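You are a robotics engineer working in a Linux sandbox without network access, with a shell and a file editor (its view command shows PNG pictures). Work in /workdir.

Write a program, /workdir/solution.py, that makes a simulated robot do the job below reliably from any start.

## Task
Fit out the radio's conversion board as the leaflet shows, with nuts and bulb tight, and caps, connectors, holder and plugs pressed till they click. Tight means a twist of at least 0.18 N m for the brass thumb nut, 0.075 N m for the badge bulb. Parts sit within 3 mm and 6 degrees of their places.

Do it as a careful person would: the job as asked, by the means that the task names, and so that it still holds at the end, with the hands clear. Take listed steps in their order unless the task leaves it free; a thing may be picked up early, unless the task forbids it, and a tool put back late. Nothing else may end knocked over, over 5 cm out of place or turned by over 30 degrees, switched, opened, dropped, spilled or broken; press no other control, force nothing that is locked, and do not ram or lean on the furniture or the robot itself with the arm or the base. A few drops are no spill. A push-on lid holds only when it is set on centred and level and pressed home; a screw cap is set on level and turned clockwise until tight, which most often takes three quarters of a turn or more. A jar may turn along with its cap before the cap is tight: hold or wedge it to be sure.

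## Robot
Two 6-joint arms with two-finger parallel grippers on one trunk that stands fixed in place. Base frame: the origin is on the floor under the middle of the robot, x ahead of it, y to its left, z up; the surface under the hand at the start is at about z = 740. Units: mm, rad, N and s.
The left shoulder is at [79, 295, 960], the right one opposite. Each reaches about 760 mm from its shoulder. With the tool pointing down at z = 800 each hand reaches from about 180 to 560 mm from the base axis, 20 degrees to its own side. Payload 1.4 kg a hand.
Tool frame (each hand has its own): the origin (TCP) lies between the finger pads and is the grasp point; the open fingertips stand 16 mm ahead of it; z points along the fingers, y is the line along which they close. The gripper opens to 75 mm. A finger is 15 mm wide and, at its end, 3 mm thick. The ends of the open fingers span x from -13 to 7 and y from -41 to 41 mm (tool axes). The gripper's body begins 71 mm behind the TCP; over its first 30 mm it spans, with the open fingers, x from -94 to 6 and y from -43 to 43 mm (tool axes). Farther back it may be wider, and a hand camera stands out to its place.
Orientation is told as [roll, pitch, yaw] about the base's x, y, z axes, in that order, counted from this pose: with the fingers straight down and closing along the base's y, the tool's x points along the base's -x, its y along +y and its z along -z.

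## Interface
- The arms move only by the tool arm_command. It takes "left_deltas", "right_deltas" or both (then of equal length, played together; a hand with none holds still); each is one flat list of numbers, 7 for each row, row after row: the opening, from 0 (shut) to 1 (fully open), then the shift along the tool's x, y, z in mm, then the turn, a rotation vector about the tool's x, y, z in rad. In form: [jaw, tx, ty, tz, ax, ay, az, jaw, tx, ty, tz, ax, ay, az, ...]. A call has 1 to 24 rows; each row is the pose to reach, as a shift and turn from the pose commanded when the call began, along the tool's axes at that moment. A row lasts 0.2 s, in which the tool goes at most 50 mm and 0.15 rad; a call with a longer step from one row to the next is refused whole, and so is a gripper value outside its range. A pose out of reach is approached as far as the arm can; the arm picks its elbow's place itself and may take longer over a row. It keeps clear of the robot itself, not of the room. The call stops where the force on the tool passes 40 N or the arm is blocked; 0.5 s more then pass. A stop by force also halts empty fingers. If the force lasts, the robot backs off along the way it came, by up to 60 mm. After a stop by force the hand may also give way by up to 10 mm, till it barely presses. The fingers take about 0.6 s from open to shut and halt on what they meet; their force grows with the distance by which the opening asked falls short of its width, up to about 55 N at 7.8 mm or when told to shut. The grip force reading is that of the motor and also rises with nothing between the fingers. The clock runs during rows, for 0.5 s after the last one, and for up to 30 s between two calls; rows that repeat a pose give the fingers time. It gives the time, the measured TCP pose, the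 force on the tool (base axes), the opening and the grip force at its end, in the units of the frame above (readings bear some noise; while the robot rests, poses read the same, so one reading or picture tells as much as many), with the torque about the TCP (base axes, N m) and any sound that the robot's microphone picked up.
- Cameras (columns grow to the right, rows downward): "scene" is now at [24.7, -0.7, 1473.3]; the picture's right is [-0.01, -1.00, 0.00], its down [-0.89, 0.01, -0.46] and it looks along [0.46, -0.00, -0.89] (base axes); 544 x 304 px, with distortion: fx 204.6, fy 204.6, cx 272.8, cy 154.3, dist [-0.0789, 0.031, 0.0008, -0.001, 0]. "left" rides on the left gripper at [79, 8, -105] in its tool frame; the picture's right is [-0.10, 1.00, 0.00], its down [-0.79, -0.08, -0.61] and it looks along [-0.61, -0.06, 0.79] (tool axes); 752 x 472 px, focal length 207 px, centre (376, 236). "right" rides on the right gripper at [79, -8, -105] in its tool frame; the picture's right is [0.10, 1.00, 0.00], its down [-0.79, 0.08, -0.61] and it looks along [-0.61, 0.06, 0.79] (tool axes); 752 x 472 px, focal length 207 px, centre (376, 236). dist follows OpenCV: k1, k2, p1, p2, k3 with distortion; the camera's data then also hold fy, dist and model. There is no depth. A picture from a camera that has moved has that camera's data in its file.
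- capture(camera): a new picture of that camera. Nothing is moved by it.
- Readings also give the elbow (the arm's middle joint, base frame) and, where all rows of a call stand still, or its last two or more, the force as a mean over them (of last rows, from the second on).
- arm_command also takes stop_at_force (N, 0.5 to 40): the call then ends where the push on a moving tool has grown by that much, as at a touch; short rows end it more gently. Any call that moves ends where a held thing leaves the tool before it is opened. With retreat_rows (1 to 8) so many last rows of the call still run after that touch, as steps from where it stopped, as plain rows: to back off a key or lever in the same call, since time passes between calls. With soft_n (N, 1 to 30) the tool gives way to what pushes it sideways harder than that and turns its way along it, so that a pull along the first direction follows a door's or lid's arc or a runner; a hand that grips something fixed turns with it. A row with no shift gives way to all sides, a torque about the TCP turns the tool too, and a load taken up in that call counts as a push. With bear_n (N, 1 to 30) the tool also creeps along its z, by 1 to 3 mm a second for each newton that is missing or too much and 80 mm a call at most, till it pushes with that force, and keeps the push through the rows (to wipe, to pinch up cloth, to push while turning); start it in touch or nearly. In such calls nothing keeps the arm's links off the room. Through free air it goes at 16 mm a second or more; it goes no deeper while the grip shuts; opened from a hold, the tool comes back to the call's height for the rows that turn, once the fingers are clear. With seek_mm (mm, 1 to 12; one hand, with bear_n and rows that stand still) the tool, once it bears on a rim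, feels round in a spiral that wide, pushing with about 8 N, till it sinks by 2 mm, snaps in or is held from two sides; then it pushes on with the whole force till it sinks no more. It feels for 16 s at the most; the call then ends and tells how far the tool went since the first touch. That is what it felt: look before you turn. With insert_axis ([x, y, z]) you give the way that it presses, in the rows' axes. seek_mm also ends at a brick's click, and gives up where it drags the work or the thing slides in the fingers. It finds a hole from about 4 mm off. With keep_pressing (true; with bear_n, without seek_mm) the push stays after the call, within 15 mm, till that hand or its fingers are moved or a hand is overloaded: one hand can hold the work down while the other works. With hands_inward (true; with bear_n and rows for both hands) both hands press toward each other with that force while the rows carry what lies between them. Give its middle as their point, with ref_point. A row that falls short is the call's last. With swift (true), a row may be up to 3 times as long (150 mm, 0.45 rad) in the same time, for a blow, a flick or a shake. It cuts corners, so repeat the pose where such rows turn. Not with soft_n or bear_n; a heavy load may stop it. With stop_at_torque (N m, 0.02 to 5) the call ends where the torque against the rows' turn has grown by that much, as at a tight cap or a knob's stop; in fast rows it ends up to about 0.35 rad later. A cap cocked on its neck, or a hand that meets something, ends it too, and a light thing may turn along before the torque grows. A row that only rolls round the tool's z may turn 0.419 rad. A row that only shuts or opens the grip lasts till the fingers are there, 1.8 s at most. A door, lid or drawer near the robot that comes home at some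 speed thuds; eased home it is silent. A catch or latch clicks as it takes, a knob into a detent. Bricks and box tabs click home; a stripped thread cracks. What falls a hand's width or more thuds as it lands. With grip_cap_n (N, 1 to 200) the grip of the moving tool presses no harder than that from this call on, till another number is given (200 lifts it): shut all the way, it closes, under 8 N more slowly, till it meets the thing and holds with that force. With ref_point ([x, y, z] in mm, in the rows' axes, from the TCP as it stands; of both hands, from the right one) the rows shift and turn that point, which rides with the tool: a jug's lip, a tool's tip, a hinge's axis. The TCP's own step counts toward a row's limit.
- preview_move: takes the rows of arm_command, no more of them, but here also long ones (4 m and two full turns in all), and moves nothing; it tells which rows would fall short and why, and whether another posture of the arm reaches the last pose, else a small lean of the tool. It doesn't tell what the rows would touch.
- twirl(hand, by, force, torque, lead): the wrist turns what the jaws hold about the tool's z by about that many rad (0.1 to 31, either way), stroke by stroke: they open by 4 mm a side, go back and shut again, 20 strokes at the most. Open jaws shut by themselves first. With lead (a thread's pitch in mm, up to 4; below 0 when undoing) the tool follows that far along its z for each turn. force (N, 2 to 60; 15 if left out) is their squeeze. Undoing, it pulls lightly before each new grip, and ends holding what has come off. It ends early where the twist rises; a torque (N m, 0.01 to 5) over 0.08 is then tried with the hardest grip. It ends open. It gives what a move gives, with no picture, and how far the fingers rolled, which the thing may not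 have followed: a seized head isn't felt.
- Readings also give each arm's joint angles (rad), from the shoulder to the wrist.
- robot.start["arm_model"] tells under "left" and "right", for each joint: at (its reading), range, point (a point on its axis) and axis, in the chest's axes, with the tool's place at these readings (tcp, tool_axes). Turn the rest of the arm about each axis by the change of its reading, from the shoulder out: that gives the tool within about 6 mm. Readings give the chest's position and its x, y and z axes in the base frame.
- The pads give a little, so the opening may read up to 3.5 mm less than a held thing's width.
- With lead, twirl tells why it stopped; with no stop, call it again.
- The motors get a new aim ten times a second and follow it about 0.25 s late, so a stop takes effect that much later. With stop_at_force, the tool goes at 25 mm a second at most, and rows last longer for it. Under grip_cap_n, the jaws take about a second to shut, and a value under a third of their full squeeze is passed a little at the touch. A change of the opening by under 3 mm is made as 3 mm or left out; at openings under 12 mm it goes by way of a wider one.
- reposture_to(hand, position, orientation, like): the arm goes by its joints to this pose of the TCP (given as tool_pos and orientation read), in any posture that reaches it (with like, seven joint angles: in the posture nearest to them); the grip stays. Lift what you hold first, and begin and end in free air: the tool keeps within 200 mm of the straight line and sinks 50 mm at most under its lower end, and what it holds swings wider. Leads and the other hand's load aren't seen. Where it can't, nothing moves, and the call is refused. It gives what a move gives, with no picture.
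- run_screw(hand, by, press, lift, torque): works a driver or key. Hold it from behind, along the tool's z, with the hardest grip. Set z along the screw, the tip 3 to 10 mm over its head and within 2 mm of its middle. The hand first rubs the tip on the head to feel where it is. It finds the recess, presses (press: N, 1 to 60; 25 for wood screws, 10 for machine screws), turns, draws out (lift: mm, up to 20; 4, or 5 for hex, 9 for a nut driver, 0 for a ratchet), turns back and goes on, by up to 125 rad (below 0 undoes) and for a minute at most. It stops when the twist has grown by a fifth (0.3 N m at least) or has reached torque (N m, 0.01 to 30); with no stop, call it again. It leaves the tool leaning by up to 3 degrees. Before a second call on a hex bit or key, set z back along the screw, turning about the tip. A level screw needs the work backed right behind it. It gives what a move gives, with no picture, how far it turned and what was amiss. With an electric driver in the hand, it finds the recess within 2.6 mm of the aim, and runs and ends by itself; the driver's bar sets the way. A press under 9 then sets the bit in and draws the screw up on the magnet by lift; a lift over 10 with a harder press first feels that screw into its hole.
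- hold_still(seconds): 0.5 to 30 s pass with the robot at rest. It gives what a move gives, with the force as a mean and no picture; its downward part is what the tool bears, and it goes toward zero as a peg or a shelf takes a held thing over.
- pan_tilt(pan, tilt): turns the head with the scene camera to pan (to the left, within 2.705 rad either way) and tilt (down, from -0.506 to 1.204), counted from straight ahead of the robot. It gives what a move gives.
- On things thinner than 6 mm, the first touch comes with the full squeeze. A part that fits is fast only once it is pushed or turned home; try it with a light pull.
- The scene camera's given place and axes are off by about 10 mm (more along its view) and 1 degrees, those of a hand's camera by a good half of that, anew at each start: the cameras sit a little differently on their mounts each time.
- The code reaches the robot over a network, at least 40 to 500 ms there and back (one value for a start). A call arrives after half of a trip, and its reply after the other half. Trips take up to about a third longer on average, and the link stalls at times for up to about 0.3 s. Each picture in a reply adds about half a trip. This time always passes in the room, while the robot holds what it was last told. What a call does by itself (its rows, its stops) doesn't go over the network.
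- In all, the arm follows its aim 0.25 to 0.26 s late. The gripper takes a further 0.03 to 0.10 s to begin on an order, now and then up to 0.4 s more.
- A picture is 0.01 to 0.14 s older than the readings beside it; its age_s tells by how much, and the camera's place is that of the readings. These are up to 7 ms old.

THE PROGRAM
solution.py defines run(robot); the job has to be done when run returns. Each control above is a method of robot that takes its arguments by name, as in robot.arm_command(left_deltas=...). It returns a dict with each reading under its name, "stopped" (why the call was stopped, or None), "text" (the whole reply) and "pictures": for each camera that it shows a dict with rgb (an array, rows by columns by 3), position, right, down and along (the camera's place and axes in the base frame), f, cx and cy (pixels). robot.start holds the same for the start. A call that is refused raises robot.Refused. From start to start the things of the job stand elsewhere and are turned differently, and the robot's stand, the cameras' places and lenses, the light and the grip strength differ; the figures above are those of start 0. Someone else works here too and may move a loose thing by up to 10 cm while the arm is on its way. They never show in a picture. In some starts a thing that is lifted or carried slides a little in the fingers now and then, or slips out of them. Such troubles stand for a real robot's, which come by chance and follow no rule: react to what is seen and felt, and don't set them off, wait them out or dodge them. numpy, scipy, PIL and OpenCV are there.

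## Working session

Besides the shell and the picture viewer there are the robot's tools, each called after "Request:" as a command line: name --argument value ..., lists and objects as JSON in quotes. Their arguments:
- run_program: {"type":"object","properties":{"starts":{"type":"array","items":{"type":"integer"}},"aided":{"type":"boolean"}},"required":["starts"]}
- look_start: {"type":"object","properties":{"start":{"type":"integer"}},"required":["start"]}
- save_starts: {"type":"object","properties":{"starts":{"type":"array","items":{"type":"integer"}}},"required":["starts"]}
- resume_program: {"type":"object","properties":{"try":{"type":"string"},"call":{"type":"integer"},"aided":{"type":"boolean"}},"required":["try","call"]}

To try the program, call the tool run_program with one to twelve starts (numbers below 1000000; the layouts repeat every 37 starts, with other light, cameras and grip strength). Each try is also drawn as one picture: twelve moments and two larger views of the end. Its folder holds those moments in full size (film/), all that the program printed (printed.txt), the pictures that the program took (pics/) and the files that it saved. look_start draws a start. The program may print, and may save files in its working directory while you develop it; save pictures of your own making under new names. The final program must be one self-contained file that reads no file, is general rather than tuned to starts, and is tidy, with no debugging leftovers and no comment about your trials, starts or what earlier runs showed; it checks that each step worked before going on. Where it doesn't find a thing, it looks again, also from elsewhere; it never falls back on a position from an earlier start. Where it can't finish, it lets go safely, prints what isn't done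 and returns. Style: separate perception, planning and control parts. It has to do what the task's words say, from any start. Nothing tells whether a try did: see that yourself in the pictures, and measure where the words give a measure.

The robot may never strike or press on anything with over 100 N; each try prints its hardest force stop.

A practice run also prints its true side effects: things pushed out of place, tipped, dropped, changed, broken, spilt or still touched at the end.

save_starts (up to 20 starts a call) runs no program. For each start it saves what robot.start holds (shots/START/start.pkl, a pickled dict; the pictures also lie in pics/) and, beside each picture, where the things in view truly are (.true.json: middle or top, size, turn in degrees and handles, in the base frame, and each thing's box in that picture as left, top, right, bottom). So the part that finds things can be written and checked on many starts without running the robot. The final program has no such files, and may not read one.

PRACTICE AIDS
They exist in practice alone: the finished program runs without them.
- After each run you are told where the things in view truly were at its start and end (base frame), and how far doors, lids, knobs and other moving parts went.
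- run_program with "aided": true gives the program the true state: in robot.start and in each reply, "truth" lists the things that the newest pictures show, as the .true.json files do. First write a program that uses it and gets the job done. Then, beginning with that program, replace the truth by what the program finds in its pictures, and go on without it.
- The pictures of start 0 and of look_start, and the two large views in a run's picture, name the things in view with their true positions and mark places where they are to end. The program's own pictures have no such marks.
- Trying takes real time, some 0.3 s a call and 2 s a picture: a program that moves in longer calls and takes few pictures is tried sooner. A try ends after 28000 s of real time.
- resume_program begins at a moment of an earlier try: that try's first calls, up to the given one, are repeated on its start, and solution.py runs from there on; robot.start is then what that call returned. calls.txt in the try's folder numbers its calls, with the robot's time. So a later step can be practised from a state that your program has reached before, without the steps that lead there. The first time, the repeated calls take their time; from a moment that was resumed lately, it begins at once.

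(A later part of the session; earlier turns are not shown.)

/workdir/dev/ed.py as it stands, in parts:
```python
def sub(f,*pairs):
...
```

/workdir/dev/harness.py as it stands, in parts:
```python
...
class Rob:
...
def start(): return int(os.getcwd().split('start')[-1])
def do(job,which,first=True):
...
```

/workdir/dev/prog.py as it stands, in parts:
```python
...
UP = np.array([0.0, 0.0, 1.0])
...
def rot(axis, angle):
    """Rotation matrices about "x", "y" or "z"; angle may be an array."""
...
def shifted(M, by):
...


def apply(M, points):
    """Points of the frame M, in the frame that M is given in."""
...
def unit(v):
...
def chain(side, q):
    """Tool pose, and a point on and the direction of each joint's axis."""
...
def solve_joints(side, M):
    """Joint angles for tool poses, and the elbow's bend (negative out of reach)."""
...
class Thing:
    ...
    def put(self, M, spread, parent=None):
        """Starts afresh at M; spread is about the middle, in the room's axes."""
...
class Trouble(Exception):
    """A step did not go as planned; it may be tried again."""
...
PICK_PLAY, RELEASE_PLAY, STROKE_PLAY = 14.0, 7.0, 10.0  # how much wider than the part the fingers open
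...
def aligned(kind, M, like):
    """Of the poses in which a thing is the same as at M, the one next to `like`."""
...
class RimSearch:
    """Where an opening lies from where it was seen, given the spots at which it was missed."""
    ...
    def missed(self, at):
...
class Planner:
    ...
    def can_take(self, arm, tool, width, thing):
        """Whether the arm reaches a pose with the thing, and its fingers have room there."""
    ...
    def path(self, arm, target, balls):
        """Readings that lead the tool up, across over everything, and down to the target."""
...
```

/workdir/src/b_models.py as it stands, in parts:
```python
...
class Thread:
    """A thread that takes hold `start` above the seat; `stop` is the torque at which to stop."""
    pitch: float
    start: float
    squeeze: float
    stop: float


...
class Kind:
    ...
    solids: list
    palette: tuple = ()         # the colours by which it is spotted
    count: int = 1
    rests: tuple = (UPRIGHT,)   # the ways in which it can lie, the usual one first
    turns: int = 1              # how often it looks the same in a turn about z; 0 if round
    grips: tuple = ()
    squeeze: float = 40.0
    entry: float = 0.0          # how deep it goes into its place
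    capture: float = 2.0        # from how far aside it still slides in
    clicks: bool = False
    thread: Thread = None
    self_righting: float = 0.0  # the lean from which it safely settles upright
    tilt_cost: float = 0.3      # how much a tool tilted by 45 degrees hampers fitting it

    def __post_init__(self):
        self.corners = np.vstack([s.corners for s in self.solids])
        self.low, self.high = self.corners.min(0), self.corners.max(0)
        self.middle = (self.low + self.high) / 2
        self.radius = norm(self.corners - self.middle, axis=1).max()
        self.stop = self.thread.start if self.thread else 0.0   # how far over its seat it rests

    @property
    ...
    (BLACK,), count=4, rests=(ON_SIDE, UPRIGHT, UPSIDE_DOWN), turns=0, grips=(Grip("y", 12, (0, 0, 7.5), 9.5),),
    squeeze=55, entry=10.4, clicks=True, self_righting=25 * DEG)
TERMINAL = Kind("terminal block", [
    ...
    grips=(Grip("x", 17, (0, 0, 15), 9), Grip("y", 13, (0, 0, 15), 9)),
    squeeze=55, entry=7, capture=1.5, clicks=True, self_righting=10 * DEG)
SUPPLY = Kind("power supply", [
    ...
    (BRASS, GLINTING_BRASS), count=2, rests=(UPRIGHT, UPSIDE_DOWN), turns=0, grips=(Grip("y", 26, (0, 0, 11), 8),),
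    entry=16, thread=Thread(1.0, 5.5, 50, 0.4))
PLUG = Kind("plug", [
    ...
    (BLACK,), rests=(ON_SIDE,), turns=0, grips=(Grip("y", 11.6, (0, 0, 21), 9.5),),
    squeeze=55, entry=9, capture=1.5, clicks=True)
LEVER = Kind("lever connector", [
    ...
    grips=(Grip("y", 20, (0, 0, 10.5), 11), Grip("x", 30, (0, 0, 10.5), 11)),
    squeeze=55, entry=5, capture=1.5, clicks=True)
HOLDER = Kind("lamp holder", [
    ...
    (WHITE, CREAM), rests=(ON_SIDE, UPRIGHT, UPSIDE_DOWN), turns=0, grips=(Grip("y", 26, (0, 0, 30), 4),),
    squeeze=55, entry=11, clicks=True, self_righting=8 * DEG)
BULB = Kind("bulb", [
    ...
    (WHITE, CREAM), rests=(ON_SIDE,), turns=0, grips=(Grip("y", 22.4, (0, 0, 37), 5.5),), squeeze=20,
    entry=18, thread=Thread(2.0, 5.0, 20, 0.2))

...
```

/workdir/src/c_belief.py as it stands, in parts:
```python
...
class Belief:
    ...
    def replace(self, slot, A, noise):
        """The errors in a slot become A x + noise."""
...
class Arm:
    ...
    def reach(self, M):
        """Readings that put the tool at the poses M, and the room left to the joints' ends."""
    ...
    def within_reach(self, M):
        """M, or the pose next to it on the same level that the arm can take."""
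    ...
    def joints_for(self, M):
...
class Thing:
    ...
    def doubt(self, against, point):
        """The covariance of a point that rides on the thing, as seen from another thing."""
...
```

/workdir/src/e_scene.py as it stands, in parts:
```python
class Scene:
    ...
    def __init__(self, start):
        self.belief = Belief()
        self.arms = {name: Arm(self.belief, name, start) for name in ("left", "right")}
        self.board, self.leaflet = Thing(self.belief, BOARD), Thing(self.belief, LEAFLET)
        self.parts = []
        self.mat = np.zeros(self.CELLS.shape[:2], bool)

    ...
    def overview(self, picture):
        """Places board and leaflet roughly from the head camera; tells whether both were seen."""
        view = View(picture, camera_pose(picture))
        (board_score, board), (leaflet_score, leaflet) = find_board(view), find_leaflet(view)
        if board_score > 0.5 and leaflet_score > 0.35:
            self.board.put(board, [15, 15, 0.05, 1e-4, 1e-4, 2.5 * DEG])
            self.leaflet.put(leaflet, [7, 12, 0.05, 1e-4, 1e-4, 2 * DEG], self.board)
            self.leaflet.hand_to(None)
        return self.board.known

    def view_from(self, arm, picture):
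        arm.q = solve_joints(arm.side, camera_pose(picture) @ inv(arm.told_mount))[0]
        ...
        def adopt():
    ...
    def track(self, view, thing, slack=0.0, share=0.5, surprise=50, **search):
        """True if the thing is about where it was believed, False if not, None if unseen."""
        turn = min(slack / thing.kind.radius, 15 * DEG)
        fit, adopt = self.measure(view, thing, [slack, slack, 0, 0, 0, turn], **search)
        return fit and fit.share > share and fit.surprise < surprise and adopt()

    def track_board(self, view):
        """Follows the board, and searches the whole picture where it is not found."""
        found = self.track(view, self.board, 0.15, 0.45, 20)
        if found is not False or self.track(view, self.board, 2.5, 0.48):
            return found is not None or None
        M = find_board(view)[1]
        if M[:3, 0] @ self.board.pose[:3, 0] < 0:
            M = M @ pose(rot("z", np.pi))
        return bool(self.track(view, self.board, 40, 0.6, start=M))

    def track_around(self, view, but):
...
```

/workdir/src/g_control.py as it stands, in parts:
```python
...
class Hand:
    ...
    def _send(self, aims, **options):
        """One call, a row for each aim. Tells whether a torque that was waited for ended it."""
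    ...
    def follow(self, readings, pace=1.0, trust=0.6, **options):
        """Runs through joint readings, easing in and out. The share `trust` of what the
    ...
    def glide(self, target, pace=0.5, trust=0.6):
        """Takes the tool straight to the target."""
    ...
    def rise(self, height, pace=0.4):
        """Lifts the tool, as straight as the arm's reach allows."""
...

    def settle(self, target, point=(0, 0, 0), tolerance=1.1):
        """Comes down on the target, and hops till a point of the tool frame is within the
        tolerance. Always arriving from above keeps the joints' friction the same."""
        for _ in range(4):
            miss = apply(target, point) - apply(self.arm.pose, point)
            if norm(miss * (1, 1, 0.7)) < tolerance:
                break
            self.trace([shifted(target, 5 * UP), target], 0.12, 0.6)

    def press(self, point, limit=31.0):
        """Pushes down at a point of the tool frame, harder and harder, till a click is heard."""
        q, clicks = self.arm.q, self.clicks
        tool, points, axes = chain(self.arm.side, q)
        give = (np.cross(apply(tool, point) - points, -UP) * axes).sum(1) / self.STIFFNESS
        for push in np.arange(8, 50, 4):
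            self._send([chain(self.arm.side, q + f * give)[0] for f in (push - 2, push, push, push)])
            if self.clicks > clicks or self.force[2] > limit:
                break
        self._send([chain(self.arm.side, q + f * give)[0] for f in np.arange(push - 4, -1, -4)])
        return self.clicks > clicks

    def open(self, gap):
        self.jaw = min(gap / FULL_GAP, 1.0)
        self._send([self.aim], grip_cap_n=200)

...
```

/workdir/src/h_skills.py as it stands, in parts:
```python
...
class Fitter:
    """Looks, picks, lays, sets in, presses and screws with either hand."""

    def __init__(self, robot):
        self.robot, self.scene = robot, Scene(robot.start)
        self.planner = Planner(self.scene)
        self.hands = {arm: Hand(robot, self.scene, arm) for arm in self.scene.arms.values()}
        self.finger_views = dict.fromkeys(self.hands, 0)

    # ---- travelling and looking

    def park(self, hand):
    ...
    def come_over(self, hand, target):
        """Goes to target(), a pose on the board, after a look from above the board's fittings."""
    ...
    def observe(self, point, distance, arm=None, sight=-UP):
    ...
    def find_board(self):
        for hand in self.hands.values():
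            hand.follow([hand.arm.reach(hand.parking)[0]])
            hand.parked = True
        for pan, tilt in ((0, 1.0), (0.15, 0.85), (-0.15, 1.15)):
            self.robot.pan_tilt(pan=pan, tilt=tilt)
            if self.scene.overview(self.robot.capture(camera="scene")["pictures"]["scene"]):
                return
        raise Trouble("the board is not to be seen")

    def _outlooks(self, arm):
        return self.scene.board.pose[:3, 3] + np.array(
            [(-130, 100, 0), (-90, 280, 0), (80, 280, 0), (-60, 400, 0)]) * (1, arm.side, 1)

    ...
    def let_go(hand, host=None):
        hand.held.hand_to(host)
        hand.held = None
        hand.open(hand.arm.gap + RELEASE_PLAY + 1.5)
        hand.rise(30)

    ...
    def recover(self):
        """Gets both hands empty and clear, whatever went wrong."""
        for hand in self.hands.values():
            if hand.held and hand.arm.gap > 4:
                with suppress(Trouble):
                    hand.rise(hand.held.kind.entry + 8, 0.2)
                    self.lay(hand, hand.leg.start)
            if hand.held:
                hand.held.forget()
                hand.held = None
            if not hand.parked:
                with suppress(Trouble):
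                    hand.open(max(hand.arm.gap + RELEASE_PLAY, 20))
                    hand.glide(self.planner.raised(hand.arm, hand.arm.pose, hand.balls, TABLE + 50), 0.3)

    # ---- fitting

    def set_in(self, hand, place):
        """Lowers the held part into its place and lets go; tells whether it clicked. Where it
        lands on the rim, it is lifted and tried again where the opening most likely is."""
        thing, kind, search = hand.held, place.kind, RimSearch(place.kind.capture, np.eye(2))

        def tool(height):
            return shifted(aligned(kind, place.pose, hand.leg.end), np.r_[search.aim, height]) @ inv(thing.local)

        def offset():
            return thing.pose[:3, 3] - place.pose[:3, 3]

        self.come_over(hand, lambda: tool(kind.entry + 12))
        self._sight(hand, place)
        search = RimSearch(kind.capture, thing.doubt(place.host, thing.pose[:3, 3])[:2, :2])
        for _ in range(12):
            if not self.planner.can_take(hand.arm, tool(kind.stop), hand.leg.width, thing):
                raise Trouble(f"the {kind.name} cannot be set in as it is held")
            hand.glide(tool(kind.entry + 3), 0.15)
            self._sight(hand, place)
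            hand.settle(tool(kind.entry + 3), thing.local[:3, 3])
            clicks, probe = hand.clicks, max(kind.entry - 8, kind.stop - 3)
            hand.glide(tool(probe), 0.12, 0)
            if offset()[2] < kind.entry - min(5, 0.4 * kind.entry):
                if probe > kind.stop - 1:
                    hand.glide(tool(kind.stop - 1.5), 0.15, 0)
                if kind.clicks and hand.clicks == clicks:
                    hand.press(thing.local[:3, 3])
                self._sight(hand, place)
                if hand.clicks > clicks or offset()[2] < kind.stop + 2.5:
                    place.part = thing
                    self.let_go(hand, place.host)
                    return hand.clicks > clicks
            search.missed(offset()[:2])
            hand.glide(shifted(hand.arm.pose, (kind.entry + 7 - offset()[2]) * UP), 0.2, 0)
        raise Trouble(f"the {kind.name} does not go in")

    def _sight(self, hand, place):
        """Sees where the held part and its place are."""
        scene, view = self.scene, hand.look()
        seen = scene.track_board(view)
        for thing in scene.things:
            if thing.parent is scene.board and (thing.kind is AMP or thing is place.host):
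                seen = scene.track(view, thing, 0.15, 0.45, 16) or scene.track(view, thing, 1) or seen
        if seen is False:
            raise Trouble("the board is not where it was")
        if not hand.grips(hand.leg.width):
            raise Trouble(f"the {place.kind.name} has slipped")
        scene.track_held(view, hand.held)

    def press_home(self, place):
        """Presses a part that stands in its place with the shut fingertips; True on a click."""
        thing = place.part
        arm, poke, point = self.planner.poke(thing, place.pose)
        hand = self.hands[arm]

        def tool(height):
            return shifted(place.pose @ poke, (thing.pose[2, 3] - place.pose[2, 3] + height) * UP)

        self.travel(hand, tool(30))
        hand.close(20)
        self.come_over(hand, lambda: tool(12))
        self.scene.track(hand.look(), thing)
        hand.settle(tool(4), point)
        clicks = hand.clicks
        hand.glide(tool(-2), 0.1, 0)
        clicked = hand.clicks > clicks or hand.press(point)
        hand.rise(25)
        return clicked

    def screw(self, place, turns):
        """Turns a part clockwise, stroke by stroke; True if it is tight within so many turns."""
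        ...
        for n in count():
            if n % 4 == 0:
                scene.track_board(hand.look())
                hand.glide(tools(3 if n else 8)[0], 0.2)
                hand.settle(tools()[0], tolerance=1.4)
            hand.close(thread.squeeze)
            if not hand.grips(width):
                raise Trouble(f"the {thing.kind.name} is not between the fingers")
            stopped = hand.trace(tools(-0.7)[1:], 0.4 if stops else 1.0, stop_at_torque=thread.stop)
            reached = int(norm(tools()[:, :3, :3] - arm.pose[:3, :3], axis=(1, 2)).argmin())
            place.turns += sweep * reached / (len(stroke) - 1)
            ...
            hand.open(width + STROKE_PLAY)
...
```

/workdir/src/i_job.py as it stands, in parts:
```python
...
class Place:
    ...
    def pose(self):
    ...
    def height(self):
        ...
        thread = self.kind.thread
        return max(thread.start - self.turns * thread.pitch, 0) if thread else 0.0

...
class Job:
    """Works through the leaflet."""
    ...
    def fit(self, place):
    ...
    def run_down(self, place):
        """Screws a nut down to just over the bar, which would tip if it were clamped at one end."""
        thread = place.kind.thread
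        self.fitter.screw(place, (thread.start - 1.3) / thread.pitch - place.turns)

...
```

View /workdir/v/a.png

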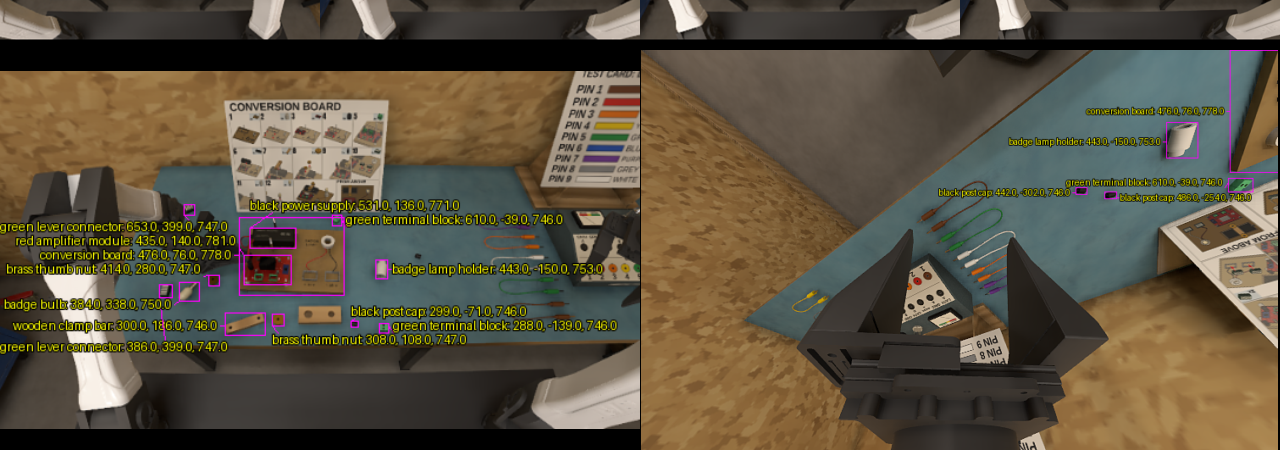

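```bash
cd /workdir
python3 - <<'E'
import sys; sys.path.insert(0,'dev')
from ed import sub
sub('src/b_models.py',
('''    """A thread that takes hold `start` above the seat; `stop` is the torque at which to stop."""
    pitch: float
    start: float
    squeeze: float
    stop: float
''','''    """How a part is screwed home; `torque` is the rise in N m at which the turning stops."""
    pitch: float
    squeeze: float
    torque: float
'''),
('''    capture: float = 2.0 ''','''    stop: float = 0.0           # how far over its seat it rests till it is pressed or screwed
    capture: float = 2.0 '''),
('''        self.stop = self.thread.start if self.thread else 0.0   # how far over its seat it rests
''',''),
('squeeze=55, entry=10.4, clicks','squeeze=55, entry=10.4, stop=1.5, clicks'),
('entry=7, capture','entry=7, stop=6, capture'),('entry=9, capture=1.5','entry=9, stop=8'),('entry=5, capture','entry=5, stop=4, capture'),
('entry=11, clicks','entry=11.5, stop=10, clicks'),
('entry=16, thread=Thread(1.0, 5.5, 50, 0.4)','entry=16, stop=5.5, thread=Thread(1.0, 50, 0.4)'),
('entry=18, thread=Thread(2.0, 5.0, 20, 0.2)','entry=18, stop=5, thread=Thread(2.0, 20, 0.2)'))
s=open('src/g_control.py').read()
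a=s.index('    def press(self'); b=s.index('    def open(self')
s=s[:a]+'''    def press(self, point, home, limit=28.0):
        """Pushes down at a point of the tool frame, harder and harder, till a click is heard;
        then it rests at the pose `home`. The push is shared out among the soft joints."""
        q, clicks = solve_joints(self.arm.side, self.aim)[0], self.clicks
        tool, points, axes = chain(self.arm.side, q)
        give = (np.cross(apply(tool, point) - points, -UP) * axes).sum(1) / self.STIFFNESS
        for push in np.arange(6, 62, 5):
            self._send([chain(self.arm.side, q + f * give)[0] for f in (push - 2.5, push, push, push)])
            if self.clicks > clicks or self.force[2] > limit:
                break
        self.follow([self.arm.joints_for(home) if self.clicks > clicks else q], 0.4, 0)
        return self.clicks > clicks

'''+s[b:]
s=s.replace('''    def settle(self''','''    def withdraw(self):
        """Draws the open fingers back from a part, and up."""
        M = self.arm.pose
        self.glide(self.arm.within_reach(shifted(M, 16 * UP - 16 * M[:3, 2])), 0.4)

    def settle(self''')
open('src/g_control.py','w').write(s)
s=open('src/h_skills.py').read()
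a=s.index('    def set_in(self'); b=s.index('    def _sight(self')
s=s[:a]+'''    def set_in(self, hand, place):
        """Lowers the held part into its place and lets go; tells whether it clicked. Where it
        lands on the rim, it is lifted and tried again where the opening most likely is."""
        thing, kind = hand.held, place.kind

        def tool(height, aside=(0, 0)):
            return shifted(aligned(kind, place.pose, hand.leg.end), (*aside, height)) @ inv(thing.local)

        def offset():
            return thing.pose[:3, 3] - place.pose[:3, 3]

        self.come_over(hand, lambda: tool(kind.entry + 12))
        self._sight(hand, place)
        search = RimSearch(kind.capture, thing.doubt(place.host, thing.pose[:3, 3])[:2, :2])
        for _ in range(self.PECKS):
            if not self.planner.can_take(hand.arm, tool(kind.stop), hand.leg.width, thing):
                raise Trouble(f"the {kind.name} cannot be set in as it is held")
            hand.glide(tool(kind.entry + 3, search.aim), 0.15)
            self._sight(hand, place)
            hand.settle(tool(kind.entry + 3, search.aim), thing.local[:3, 3])
            clicks, tried = hand.clicks, offset()[:2]
            free_way = kind.entry - kind.stop
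            hand.glide(tool(kind.entry - min(free_way + 2.5, 8), search.aim), 0.12, 0)
            if free_way < 3 or offset()[2] < kind.entry - min(5, 0.4 * kind.entry):
                if free_way > 7:
                    hand.glide(tool(kind.stop - 1.5, search.aim), 0.15, 0)
                if kind.clicks and hand.clicks == clicks:
                    hand.press(thing.local[:3, 3], tool(-1, search.aim))
                if hand.clicks == clicks:
                    self._sight(hand, place)
                if hand.clicks > clicks or offset()[2] < (1.5 if kind.clicks else kind.stop + 0.3 * free_way + 1):
                    place.part = thing
                    self.let_go(hand, place.host)
                    return hand.clicks > clicks
            search.missed(tried)
            hand.glide(tool(kind.entry + 7, search.aim), 0.2, 0)
        raise Trouble(f"the {kind.name} does not go in")

'''+s[b:]
open('src/h_skills.py','w').write(s)
sub('src/h_skills.py',
('''with either hand."""
''','''with either hand."""
    PECKS = 8
'''),
('''+ RELEASE_PLAY + 1.5)
        hand.rise(30)''','''+ RELEASE_PLAY + 1.5)
        hand.withdraw()'''),
('hand.press(point)','hand.press(point, shifted(place.pose @ poke, -UP))'),
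('stop_at_torque=thread.stop','stop_at_torque=thread.torque'),
('''    def _outlooks(self, arm):''','''    def regain_board(self):
        """Looks for the board from above after it was missed, in the end with the head camera."""
        for side in (1, -1):
            sight = unit(np.array([0.35, 0.5 * side, -1]))
            if self.scene.track_board(self.observe(self.scene.board.middle, 290, sight=sight)):
                return
        self.find_board()

    def _outlooks(self, arm):'''),
('''            hand.follow([hand.arm.reach(hand.parking)[0]])
            hand.parked = True
''','''            if self.scene.board.known:
                self.park(hand)
            else:
                hand.follow([hand.arm.reach(hand.parking)[0]])
                hand.parked = True
'''),
('''TABLE + 50), 0.3)
''','''TABLE + 50), 0.3)
        if self.scene.board_missed:
            with suppress(Trouble):
                self.regain_board()
'''))
sub('src/e_scene.py',
('        self.parts = []\n','        self.parts, self.board_missed = [], False\n'),
('''            self.board.put(board, [15''','''            self.board.put(self._as_before(board), [15'''),
('''        return self.board.known

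''','''        return board_score > 0.5 and leaflet_score > 0.35

    def _as_before(self, M):
        """Of the two ways round of the board's outline, the one in which the board was known."""
        turned = self.board.known and M[:3, 0] @ self.board.pose[:3, 0] < 0
        return M @ pose(rot("z", np.pi * turned))

'''),
('''        if found is not False or self.track(view, self.board, 2.5, 0.48):
            return found is not None or None
        M = find_board(view)[1]
        if M[:3, 0] @ self.board.pose[:3, 0] < 0:
            M = M @ pose(rot("z", np.pi))
        return bool(self.track(view, self.board, 40, 0.6, start=M))
''','''        if found is not None:
            found = bool(found or self.track(view, self.board, 2.5, 0.48)
                         or self.track(view, self.board, 40, 0.6, start=self._as_before(find_board(view)[1])))
            self.board_missed = not found
        return found
'''),
('''        return fit and fit.share > share and fit.surprise < surprise and adopt()''','''        return fit and bool(fit.share > share and fit.surprise < surprise) and adopt()'''))
sub('src/i_job.py',
('max(thread.start - self.turns * thread.pitch, 0) if thread else 0.0','max(self.kind.stop - self.turns * thread.pitch, 0) if thread else 0.0'),
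('''        thread = place.kind.thread
        self.fitter.screw(place, (thread.start - 1.3) / thread.pitch - place.turns)''','''        self.fitter.screw(place, (place.height - 1.3) / place.kind.thread.pitch)'''),
('''        thread = place.kind.thread
        place.fast = self.fitter.screw(place, thread.start / thread.pitch + 3)''','''        place.fast = self.fitter.screw(place, place.height / place.kind.thread.pitch + 3)'''))
E
./build.sh
cat > solution.py <<'E'
import sys; sys.path.insert(0,'/workdir/dev')
from harness import *
def run(robot):
    Job.TRIES=3
    do(Job(Rob(robot)),[(0,1,2,3,4,5,6,9,10),(11,12,13,14),(16,17,18,19)][start()//37])
E
```

```text
(no output)
```

Request:
run_program --starts '[0,37,74,1,38,75]'

```text
start 0: the program ran to its end; ended at 599 s after 338 calls; force stops 0; side effects: none; picture: runs/025_start0/film.png
truly, at the start (base frame, mm): conversion board middle [476.0, 76.0, 778.0], turned -93.0 degrees; red amplifier module middle [549.0, -167.0, 751.0], turned 16.0 degrees; white spacer middle [516.0, -88.0, 747.0], turned 147.0 degrees; white spacer middle [610.0, 142.0, 747.0], turned 158.0 degrees; white spacer middle [439.0, -207.0, 747.0], turned -79.0 degrees; black power supply middle [541.0, 311.0, 756.0], turned 31.0 degrees; wooden clamp bar middle [300.0, 186.0, 746.0], turned -160.0 degrees; black post cap middle [442.0, -302.0, 746.0], turned -131.0 degrees; black post cap middle [299.0, -71.0, 746.0], turned 76.0 degrees; black post cap middle [486.0, -254.0, 746.0], turned -111.0 degrees; black post cap middle [341.0, -92.0, 746.0], turned -155.0 degrees; green terminal block middle [288.0, -139.0, 746.0], turned 174.0 degrees; green terminal block middle [610.0, -39.0, 746.0], turned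 -128.0 degrees; brass thumb nut middle [308.0, 108.0, 747.0], turned 12.0 degrees; brass thumb nut middle [414.0, 281.0, 747.0], turned -105.0 degrees; green lever connector middle [386.0, 399.0, 747.0], turned 0.0 degrees
truly, at the end (base frame, mm): conversion board middle [476.0, 76.0, 778.0], turned -93.0 degrees; red amplifier module middle [435.0, 140.0, 780.0], turned -93.0 degrees; white spacer middle [405.0, 190.0, 762.0], turned -99.0 degrees; white spacer middle [400.0, 92.0, 762.0], turned 156.0 degrees; black power supply middle [541.0, 311.0, 756.0], turned 31.0 degrees; wooden clamp bar middle [300.0, 186.0, 746.0], turned -160.0 degrees; black post cap middle [442.0, -302.0, 746.0], turned -131.0 degrees; black post cap middle [465.0, 89.0, 778.0], turned 124.0 degrees; black post cap middle [486.0, -254.0, 746.0], turned -111.0 degrees; green terminal block middle [408.0, 123.0, 782.0], turned 87.0 degrees; green terminal block middle [409.0, 159.0, 782.0], turned 87.0 degrees; brass thumb nut middle [308.0, 108.0, 747.0], turned 12.0 degrees; brass thumb nut middle [414.0, 281.0, 747.0], turned -105.0 degrees; green lever connector middle [386.0, 399.0, 747.0], turned 0.0 degrees; green lever connector middle [653.0, 399.0, 747.0], turned 119.0 degrees; badge lamp holder middle [443.0, -150.0, 753.0], turned -11.0 degrees

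start 37: the program ran to its end; ended at 636 s after 319 calls; force stops 0; side effects: none; picture: runs/025_start37/film.png
truly, at the start (base frame, mm): conversion board middle [476.0, 76.0, 778.0], turned -93.0 degrees; red amplifier module middle [549.0, -168.0, 751.0], turned 16.0 degrees; white spacer middle [516.0, -88.0, 747.0], turned 147.0 degrees; white spacer middle [591.0, -93.0, 747.0], turned -108.0 degrees; white spacer middle [610.0, 142.0, 747.0], turned 158.0 degrees; white spacer middle [439.0, -207.0, 747.0], turned -79.0 degrees; black power supply middle [542.0, 311.0, 756.0], turned 31.0 degrees; wooden clamp bar middle [300.0, 186.0, 746.0], turned -160.0 degrees; black post cap middle [442.0, -302.0, 746.0], turned -131.0 degrees; black post cap middle [299.0, -71.0, 746.0], turned 76.0 degrees; black post cap middle [486.0, -254.0, 746.0], turned -111.0 degrees; black post cap middle [341.0, -93.0, 746.0], turned -155.0 degrees; green terminal block middle [288.0, -139.0, 746.0], turned 174.0 degrees; green terminal block middle [610.0, -39.0, 746.0], turned -128.0 degrees; brass thumb nut middle [308.0, 108.0, 747.0], turned 12.0 degrees; brass thumb nut middle [414.0, 280.0, 747.0], turned -105.0 degrees
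truly, at the end (base frame, mm): conversion board middle [477.0, 77.0, 778.0], turned -93.0 degrees; red amplifier module middle [549.0, -168.0, 751.0], turned 16.0 degrees; white spacer middle [516.0, -88.0, 747.0], turned 147.0 degrees; white spacer middle [591.0, -93.0, 747.0], turned -108.0 degrees; white spacer middle [439.0, -207.0, 747.0], turned -79.0 degrees; black power supply middle [534.0, 137.0, 771.0], turned -93.0 degrees; wooden clamp bar middle [532.0, 132.0, 793.0], turned -93.0 degrees; black post cap middle [442.0, -302.0, 746.0], turned -131.0 degrees; black post cap middle [486.0, -254.0, 746.0], turned -111.0 degrees; black post cap middle [341.0, -93.0, 746.0], turned -155.0 degrees; green terminal block middle [288.0, -139.0, 746.0], turned 174.0 degrees; green terminal block middle [610.0, -39.0, 746.0], turned -128.0 degrees; brass thumb nut middle [499.0, 134.0, 806.0], turned 137.0 degrees; brass thumb nut middle [566.0, 130.0, 806.0], turned -128.0 degrees; green lever connector middle [386.0, 399.0, 747.0], turned 0.0 degrees; green lever connector middle [653.0, 399.0, 747.0], turned 119.0 degrees

start 74: the program ran to its end; ended at 831 s after 345 calls; force stops 1, the hardest at 43 N; side effects: none; picture: runs/025_start74/film.png
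truly, at the start (base frame, mm): conversion board middle [476.0, 76.0, 778.0], turned -93.0 degrees; red amplifier module middle [549.0, -168.0, 751.0], turned 16.0 degrees; white spacer middle [516.0, -88.0, 747.0], turned 147.0 degrees; white spacer middle [591.0, -93.0, 747.0], turned -108.0 degrees; white spacer middle [610.0, 142.0, 747.0], turned 158.0 degrees; white spacer middle [439.0, -207.0, 747.0], turned -79.0 degrees; black power supply middle [542.0, 311.0, 756.0], turned 31.0 degrees; wooden clamp bar middle [300.0, 186.0, 746.0], turned -160.0 degrees; black post cap middle [442.0, -302.0, 746.0], turned -131.0 degrees; black post cap middle [299.0, -71.0, 746.0], turned 76.0 degrees; black post cap middle [486.0, -254.0, 746.0], turned -111.0 degrees; black post cap middle [341.0, -93.0, 746.0], turned -155.0 degrees; green terminal block middle [288.0, -139.0, 746.0], turned 174.0 degrees; green terminal block middle [610.0, -39.0, 746.0], turned -128.0 degrees; brass thumb nut middle [308.0, 108.0, 747.0], turned 12.0 degrees; brass thumb nut middle [414.0, 280.0, 747.0], turned -105.0 degrees
truly, at the end (base frame, mm): conversion board middle [468.0, 70.0, 778.0], turned -97.0 degrees; red amplifier module middle [549.0, -168.0, 751.0], turned 16.0 degrees; white spacer middle [516.0, -88.0, 747.0], turned 147.0 degrees; white spacer middle [591.0, -93.0, 747.0], turned -108.0 degrees; white spacer middle [610.0, 142.0, 747.0], turned 158.0 degrees; white spacer middle [439.0, -207.0, 747.0], turned -79.0 degrees; black power supply middle [542.0, 311.0, 756.0], turned 31.0 degrees; wooden clamp bar middle [300.0, 186.0, 746.0], turned -160.0 degrees; black post cap middle [442.0, -302.0, 746.0], turned -131.0 degrees; black post cap middle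 [486.0, -254.0, 746.0], turned -111.0 degrees; green terminal block middle [288.0, -139.0, 746.0], turned 174.0 degrees; green terminal block middle [610.0, -39.0, 746.0], turned -128.0 degrees; brass thumb nut middle [308.0, 108.0, 747.0], turned 12.0 degrees; brass thumb nut middle [414.0, 280.0, 747.0], turned -105.0 degrees; green lever connector middle [404.0, -23.0, 762.0], turned -97.0 degrees; green lever connector middle [411.0, 33.0, 762.0], turned 84.0 degrees
stopped the bulb does not get tight

start 1: the program ran to its end; ended at 537 s after 359 calls; force stops 0; side effects: none; picture: runs/025_start1/film.png
truly, at the start (base frame, mm): conversion board middle [569.0, 34.0, 778.0], turned -89.0 degrees; red amplifier module middle [636.0, -179.0, 751.0], turned -80.0 degrees; white spacer middle [394.0, -225.0, 747.0], turned -48.0 degrees; white spacer middle [646.0, -331.0, 747.0], turned -163.0 degrees; white spacer middle [448.0, -179.0, 747.0], turned -62.0 degrees; white spacer middle [485.0, -363.0, 747.0], turned 74.0 degrees; black power supply middle [568.0, 251.0, 756.0], turned 132.0 degrees; wooden clamp bar middle [441.0, 408.0, 746.0], turned -151.0 degrees; black post cap middle [514.0, -170.0, 746.0], turned -27.0 degrees; black post cap middle [523.0, -237.0, 746.0], turned 89.0 degrees; black post cap middle [524.0, -291.0, 746.0], turned 164.0 degrees; green terminal block middle [605.0, -368.0, 746.0], turned -16.0 degrees; green terminal block middle [467.0, -241.0, 746.0], turned 80.0 degrees; brass thumb nut middle [722.0, 373.0, 747.0], turned -151.0 degrees; brass thumb nut middle [392.0, 202.0, 747.0], turned 50.0 degrees; green lever connector middle [434.0, 113.0, 747.0], turned -170.0 degrees
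truly, at the end (base frame, mm): conversion board middle [570.0, 34.0, 778.0], turned -89.0 degrees; red amplifier module middle [525.0, 95.0, 780.0], turned -89.0 degrees; white spacer middle [557.0, 46.0, 762.0], turned 13.0 degrees; white spacer middle [556.0, 145.0, 762.0], turned -33.0 degrees; black power supply middle [568.0, 251.0, 756.0], turned 132.0 degrees; wooden clamp bar middle [441.0, 408.0, 746.0], turned -151.0 degrees; black post cap middle [556.0, 145.0, 778.0], turned 160.0 degrees; black post cap middle [557.0, 47.0, 778.0], turned -145.0 degrees; black post cap middle [524.0, -291.0, 746.0], turned 164.0 degrees; black post cap middle [718.0, -229.0, 746.0], turned 106.0 degrees; green terminal block middle [605.0, -368.0, 746.0], turned -16.0 degrees; green terminal block middle [497.0, 112.0, 782.0], turned 91.0 degrees; brass thumb nut middle [722.0, 373.0, 747.0], turned -151.0 degrees; brass thumb nut middle [392.0, 202.0, 747.0], turned 50.0 degrees; green lever connector middle [434.0, 113.0, 747.0], turned -170.0 degrees; green lever connector middle [453.0, 268.0, 747.0], turned 24.0 degrees
stopped no way to take the terminal block to its place

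start 38: the program ran to its end; ended at 96 s after 38 calls; force stops 0; side effects: none; picture: runs/025_start38/film.png
truly, at the start (base frame, mm): conversion board middle [569.0, 34.0, 778.0], turned -89.0 degrees; red amplifier module middle [636.0, -179.0, 751.0], turned -80.0 degrees; white spacer middle [394.0, -225.0, 747.0], turned -48.0 degrees; white spacer middle [646.0, -331.0, 747.0], turned -163.0 degrees; white spacer middle [448.0, -179.0, 747.0], turned -62.0 degrees; white spacer middle [485.0, -363.0, 747.0], turned 74.0 degrees; black power supply middle [568.0, 251.0, 756.0], turned 132.0 degrees; wooden clamp bar middle [441.0, 408.0, 746.0], turned -151.0 degrees; black post cap middle [514.0, -170.0, 746.0], turned -27.0 degrees; black post cap middle [523.0, -237.0, 746.0], turned 89.0 degrees; black post cap middle [524.0, -291.0, 746.0], turned 164.0 degrees; green terminal block middle [605.0, -368.0, 746.0], turned -16.0 degrees; green terminal block middle [467.0, -241.0, 746.0], turned 80.0 degrees; brass thumb nut middle [722.0, 373.0, 747.0], turned -151.0 degrees; brass thumb nut middle [392.0, 202.0, 747.0], turned 50.0 degrees; green lever connector middle [434.0, 113.0, 747.0], turned -170.0 degrees
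truly, at the end (base frame, mm): conversion board middle [569.0, 34.0, 778.0], turned -89.0 degrees; red amplifier module middle [636.0, -179.0, 751.0], turned -80.0 degrees; white spacer middle [394.0, -225.0, 747.0], turned -48.0 degrees; white spacer middle [646.0, -331.0, 747.0], turned -163.0 degrees; white spacer middle [448.0, -179.0, 747.0], turned -62.0 degrees; white spacer middle [485.0, -363.0, 747.0], turned 74.0 degrees; black power supply middle [568.0, 251.0, 756.0], turned 132.0 degrees; wooden clamp bar middle [441.0, 408.0, 746.0], turned -151.0 degrees; black post cap middle [514.0, -170.0, 746.0], turned -27.0 degrees; black post cap middle [523.0, -237.0, 746.0], turned 89.0 degrees; black post cap middle [524.0, -291.0, 746.0], turned 164.0 degrees; black post cap middle [718.0, -229.0, 746.0], turned 106.0 degrees; green terminal block middle [605.0, -368.0, 746.0], turned -16.0 degrees; green terminal block middle [467.0, -241.0, 746.0], turned 80.0 degrees; brass thumb nut middle [722.0, 373.0, 747.0], turned -151.0 degrees; brass thumb nut middle [392.0, 202.0, 747.0], turned 50.0 degrees
stopped no way to take the power supply to its place

start 75: the program ran to its end; ended at 1221 s after 579 calls; force stops 0; side effects: none; picture: runs/025_start75/film.png
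truly, at the start (base frame, mm): conversion board middle [569.0, 34.0, 778.0], turned -89.0 degrees; red amplifier module middle [636.0, -179.0, 751.0], turned -80.0 degrees; white spacer middle [394.0, -225.0, 747.0], turned -48.0 degrees; white spacer middle [646.0, -331.0, 747.0], turned -163.0 degrees; white spacer middle [448.0, -179.0, 747.0], turned -62.0 degrees; white spacer middle [485.0, -363.0, 747.0], turned 74.0 degrees; black power supply middle [568.0, 251.0, 756.0], turned 132.0 degrees; wooden clamp bar middle [441.0, 408.0, 746.0], turned -151.0 degrees; black post cap middle [514.0, -170.0, 746.0], turned -27.0 degrees; black post cap middle [523.0, -237.0, 746.0], turned 89.0 degrees; black post cap middle [524.0, -291.0, 746.0], turned 164.0 degrees; green terminal block middle [605.0, -368.0, 746.0], turned -16.0 degrees; green terminal block middle [467.0, -241.0, 746.0], turned 80.0 degrees; brass thumb nut middle [722.0, 373.0, 747.0], turned -151.0 degrees; brass thumb nut middle [392.0, 202.0, 747.0], turned 50.0 degrees; green lever connector middle [434.0, 113.0, 747.0], turned -170.0 degrees
truly, at the end (base frame, mm): conversion board middle [553.0, 26.0, 778.0], turned -97.0 degrees; red amplifier module middle [636.0, -179.0, 751.0], turned -80.0 degrees; white spacer middle [394.0, -225.0, 747.0], turned -48.0 degrees; white spacer middle [646.0, -331.0, 747.0], turned -163.0 degrees; white spacer middle [448.0, -179.0, 747.0], turned -62.0 degrees; white spacer middle [485.0, -363.0, 747.0], turned 74.0 degrees; black power supply middle [568.0, 251.0, 756.0], turned 132.0 degrees; wooden clamp bar middle [441.0, 408.0, 746.0], turned -151.0 degrees; black post cap middle [514.0, -170.0, 746.0], turned -27.0 degrees; black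 post cap middle [523.0, -237.0, 746.0], turned 89.0 degrees; black post cap middle [524.0, -291.0, 746.0], turned 164.0 degrees; black post cap middle [718.0, -229.0, 746.0], turned 106.0 degrees; green terminal block middle [605.0, -368.0, 746.0], turned -16.0 degrees; green terminal block middle [467.0, -241.0, 746.0], turned 80.0 degrees; brass thumb nut middle [722.0, 373.0, 747.0], turned -151.0 degrees; brass thumb nut middle [392.0, 202.0, 747.0], turned 50.0 degrees
stopped the bulb does not get tight
```

```bash
cd /workdir; for r in 0 37 74 1 38 75; do echo == $r; cat runs/025_start$r/sum.txt | cut -c1-330 | tr '\n' ';' | sed 's/find_board 0;explore 4;//; s/fit //g'; echo; done
```

```text
== 0
0 spacer 30;1 spacer 58;2 spacer 83 ~ m;3 spacer 108 ~;4 amplifier 131 m m;5 cap 163 l;6 cap 210 [217: the cap is not where it was] l ~;9 terminal block 261 l;10 terminal block 311;cpu 109;
== 37
11 power supply 30;12 clamp bar 51;13 thumb nut 72 ~;run_down 13 thumb nut 94 4.50;14 thumb nut 156;tighten 14 thumb nut 178 6.31;tighten 13 thumb nut 268 6.08;tighten 14 thumb nut 304 6.31;cpu 42;
== 74
16 lever connector 30 [33: the lever connector is not where it was] l;17 lever connector 74 [76: the lever connector is not where it was];18 lamp holder 101;19 bulb 129 [138: move stopped: stopped in row 4 (left hand): the force on the tool pass] m ~;tighten 19 bulb 174 5.62 [250: the bulb does not get tight] 8.62 [296: the bulb does not get tight] 11.62 [342: the bulb does not get tight];cpu 46;
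== 1
0 spacer 31;1 spacer 54 [57: the spacer is not where it was];2 spacer 80;3 spacer 100;4 amplifier 122;5 cap 143 l;6 cap 194;9 terminal block 221 l m m m m;10 terminal block 340 [344: no way to take the terminal block to its place] [350: no way to take the terminal block to its place] [356: no way to take the terminal block to its place];cpu 86;
== 38
11 power supply 31 [31: no way to take the power supply to its place] [33: no way to take the power supply to its place] [35: no way to take the power supply to its place];cpu 23;
== 75
find_board 0;explore 4 [25: no viewpoint];16 lever connector 55 l m m m m m poke1;17 lever connector 189 l;18 lamp holder 230 l m;19 bulb 291 ~ l m;tighten 19 bulb 340 5.50 [449: the bulb does not get tight] 8.50 [512: the bulb does not get tight] 11.50 [576: the bulb does not get tight];cpu 69;
```

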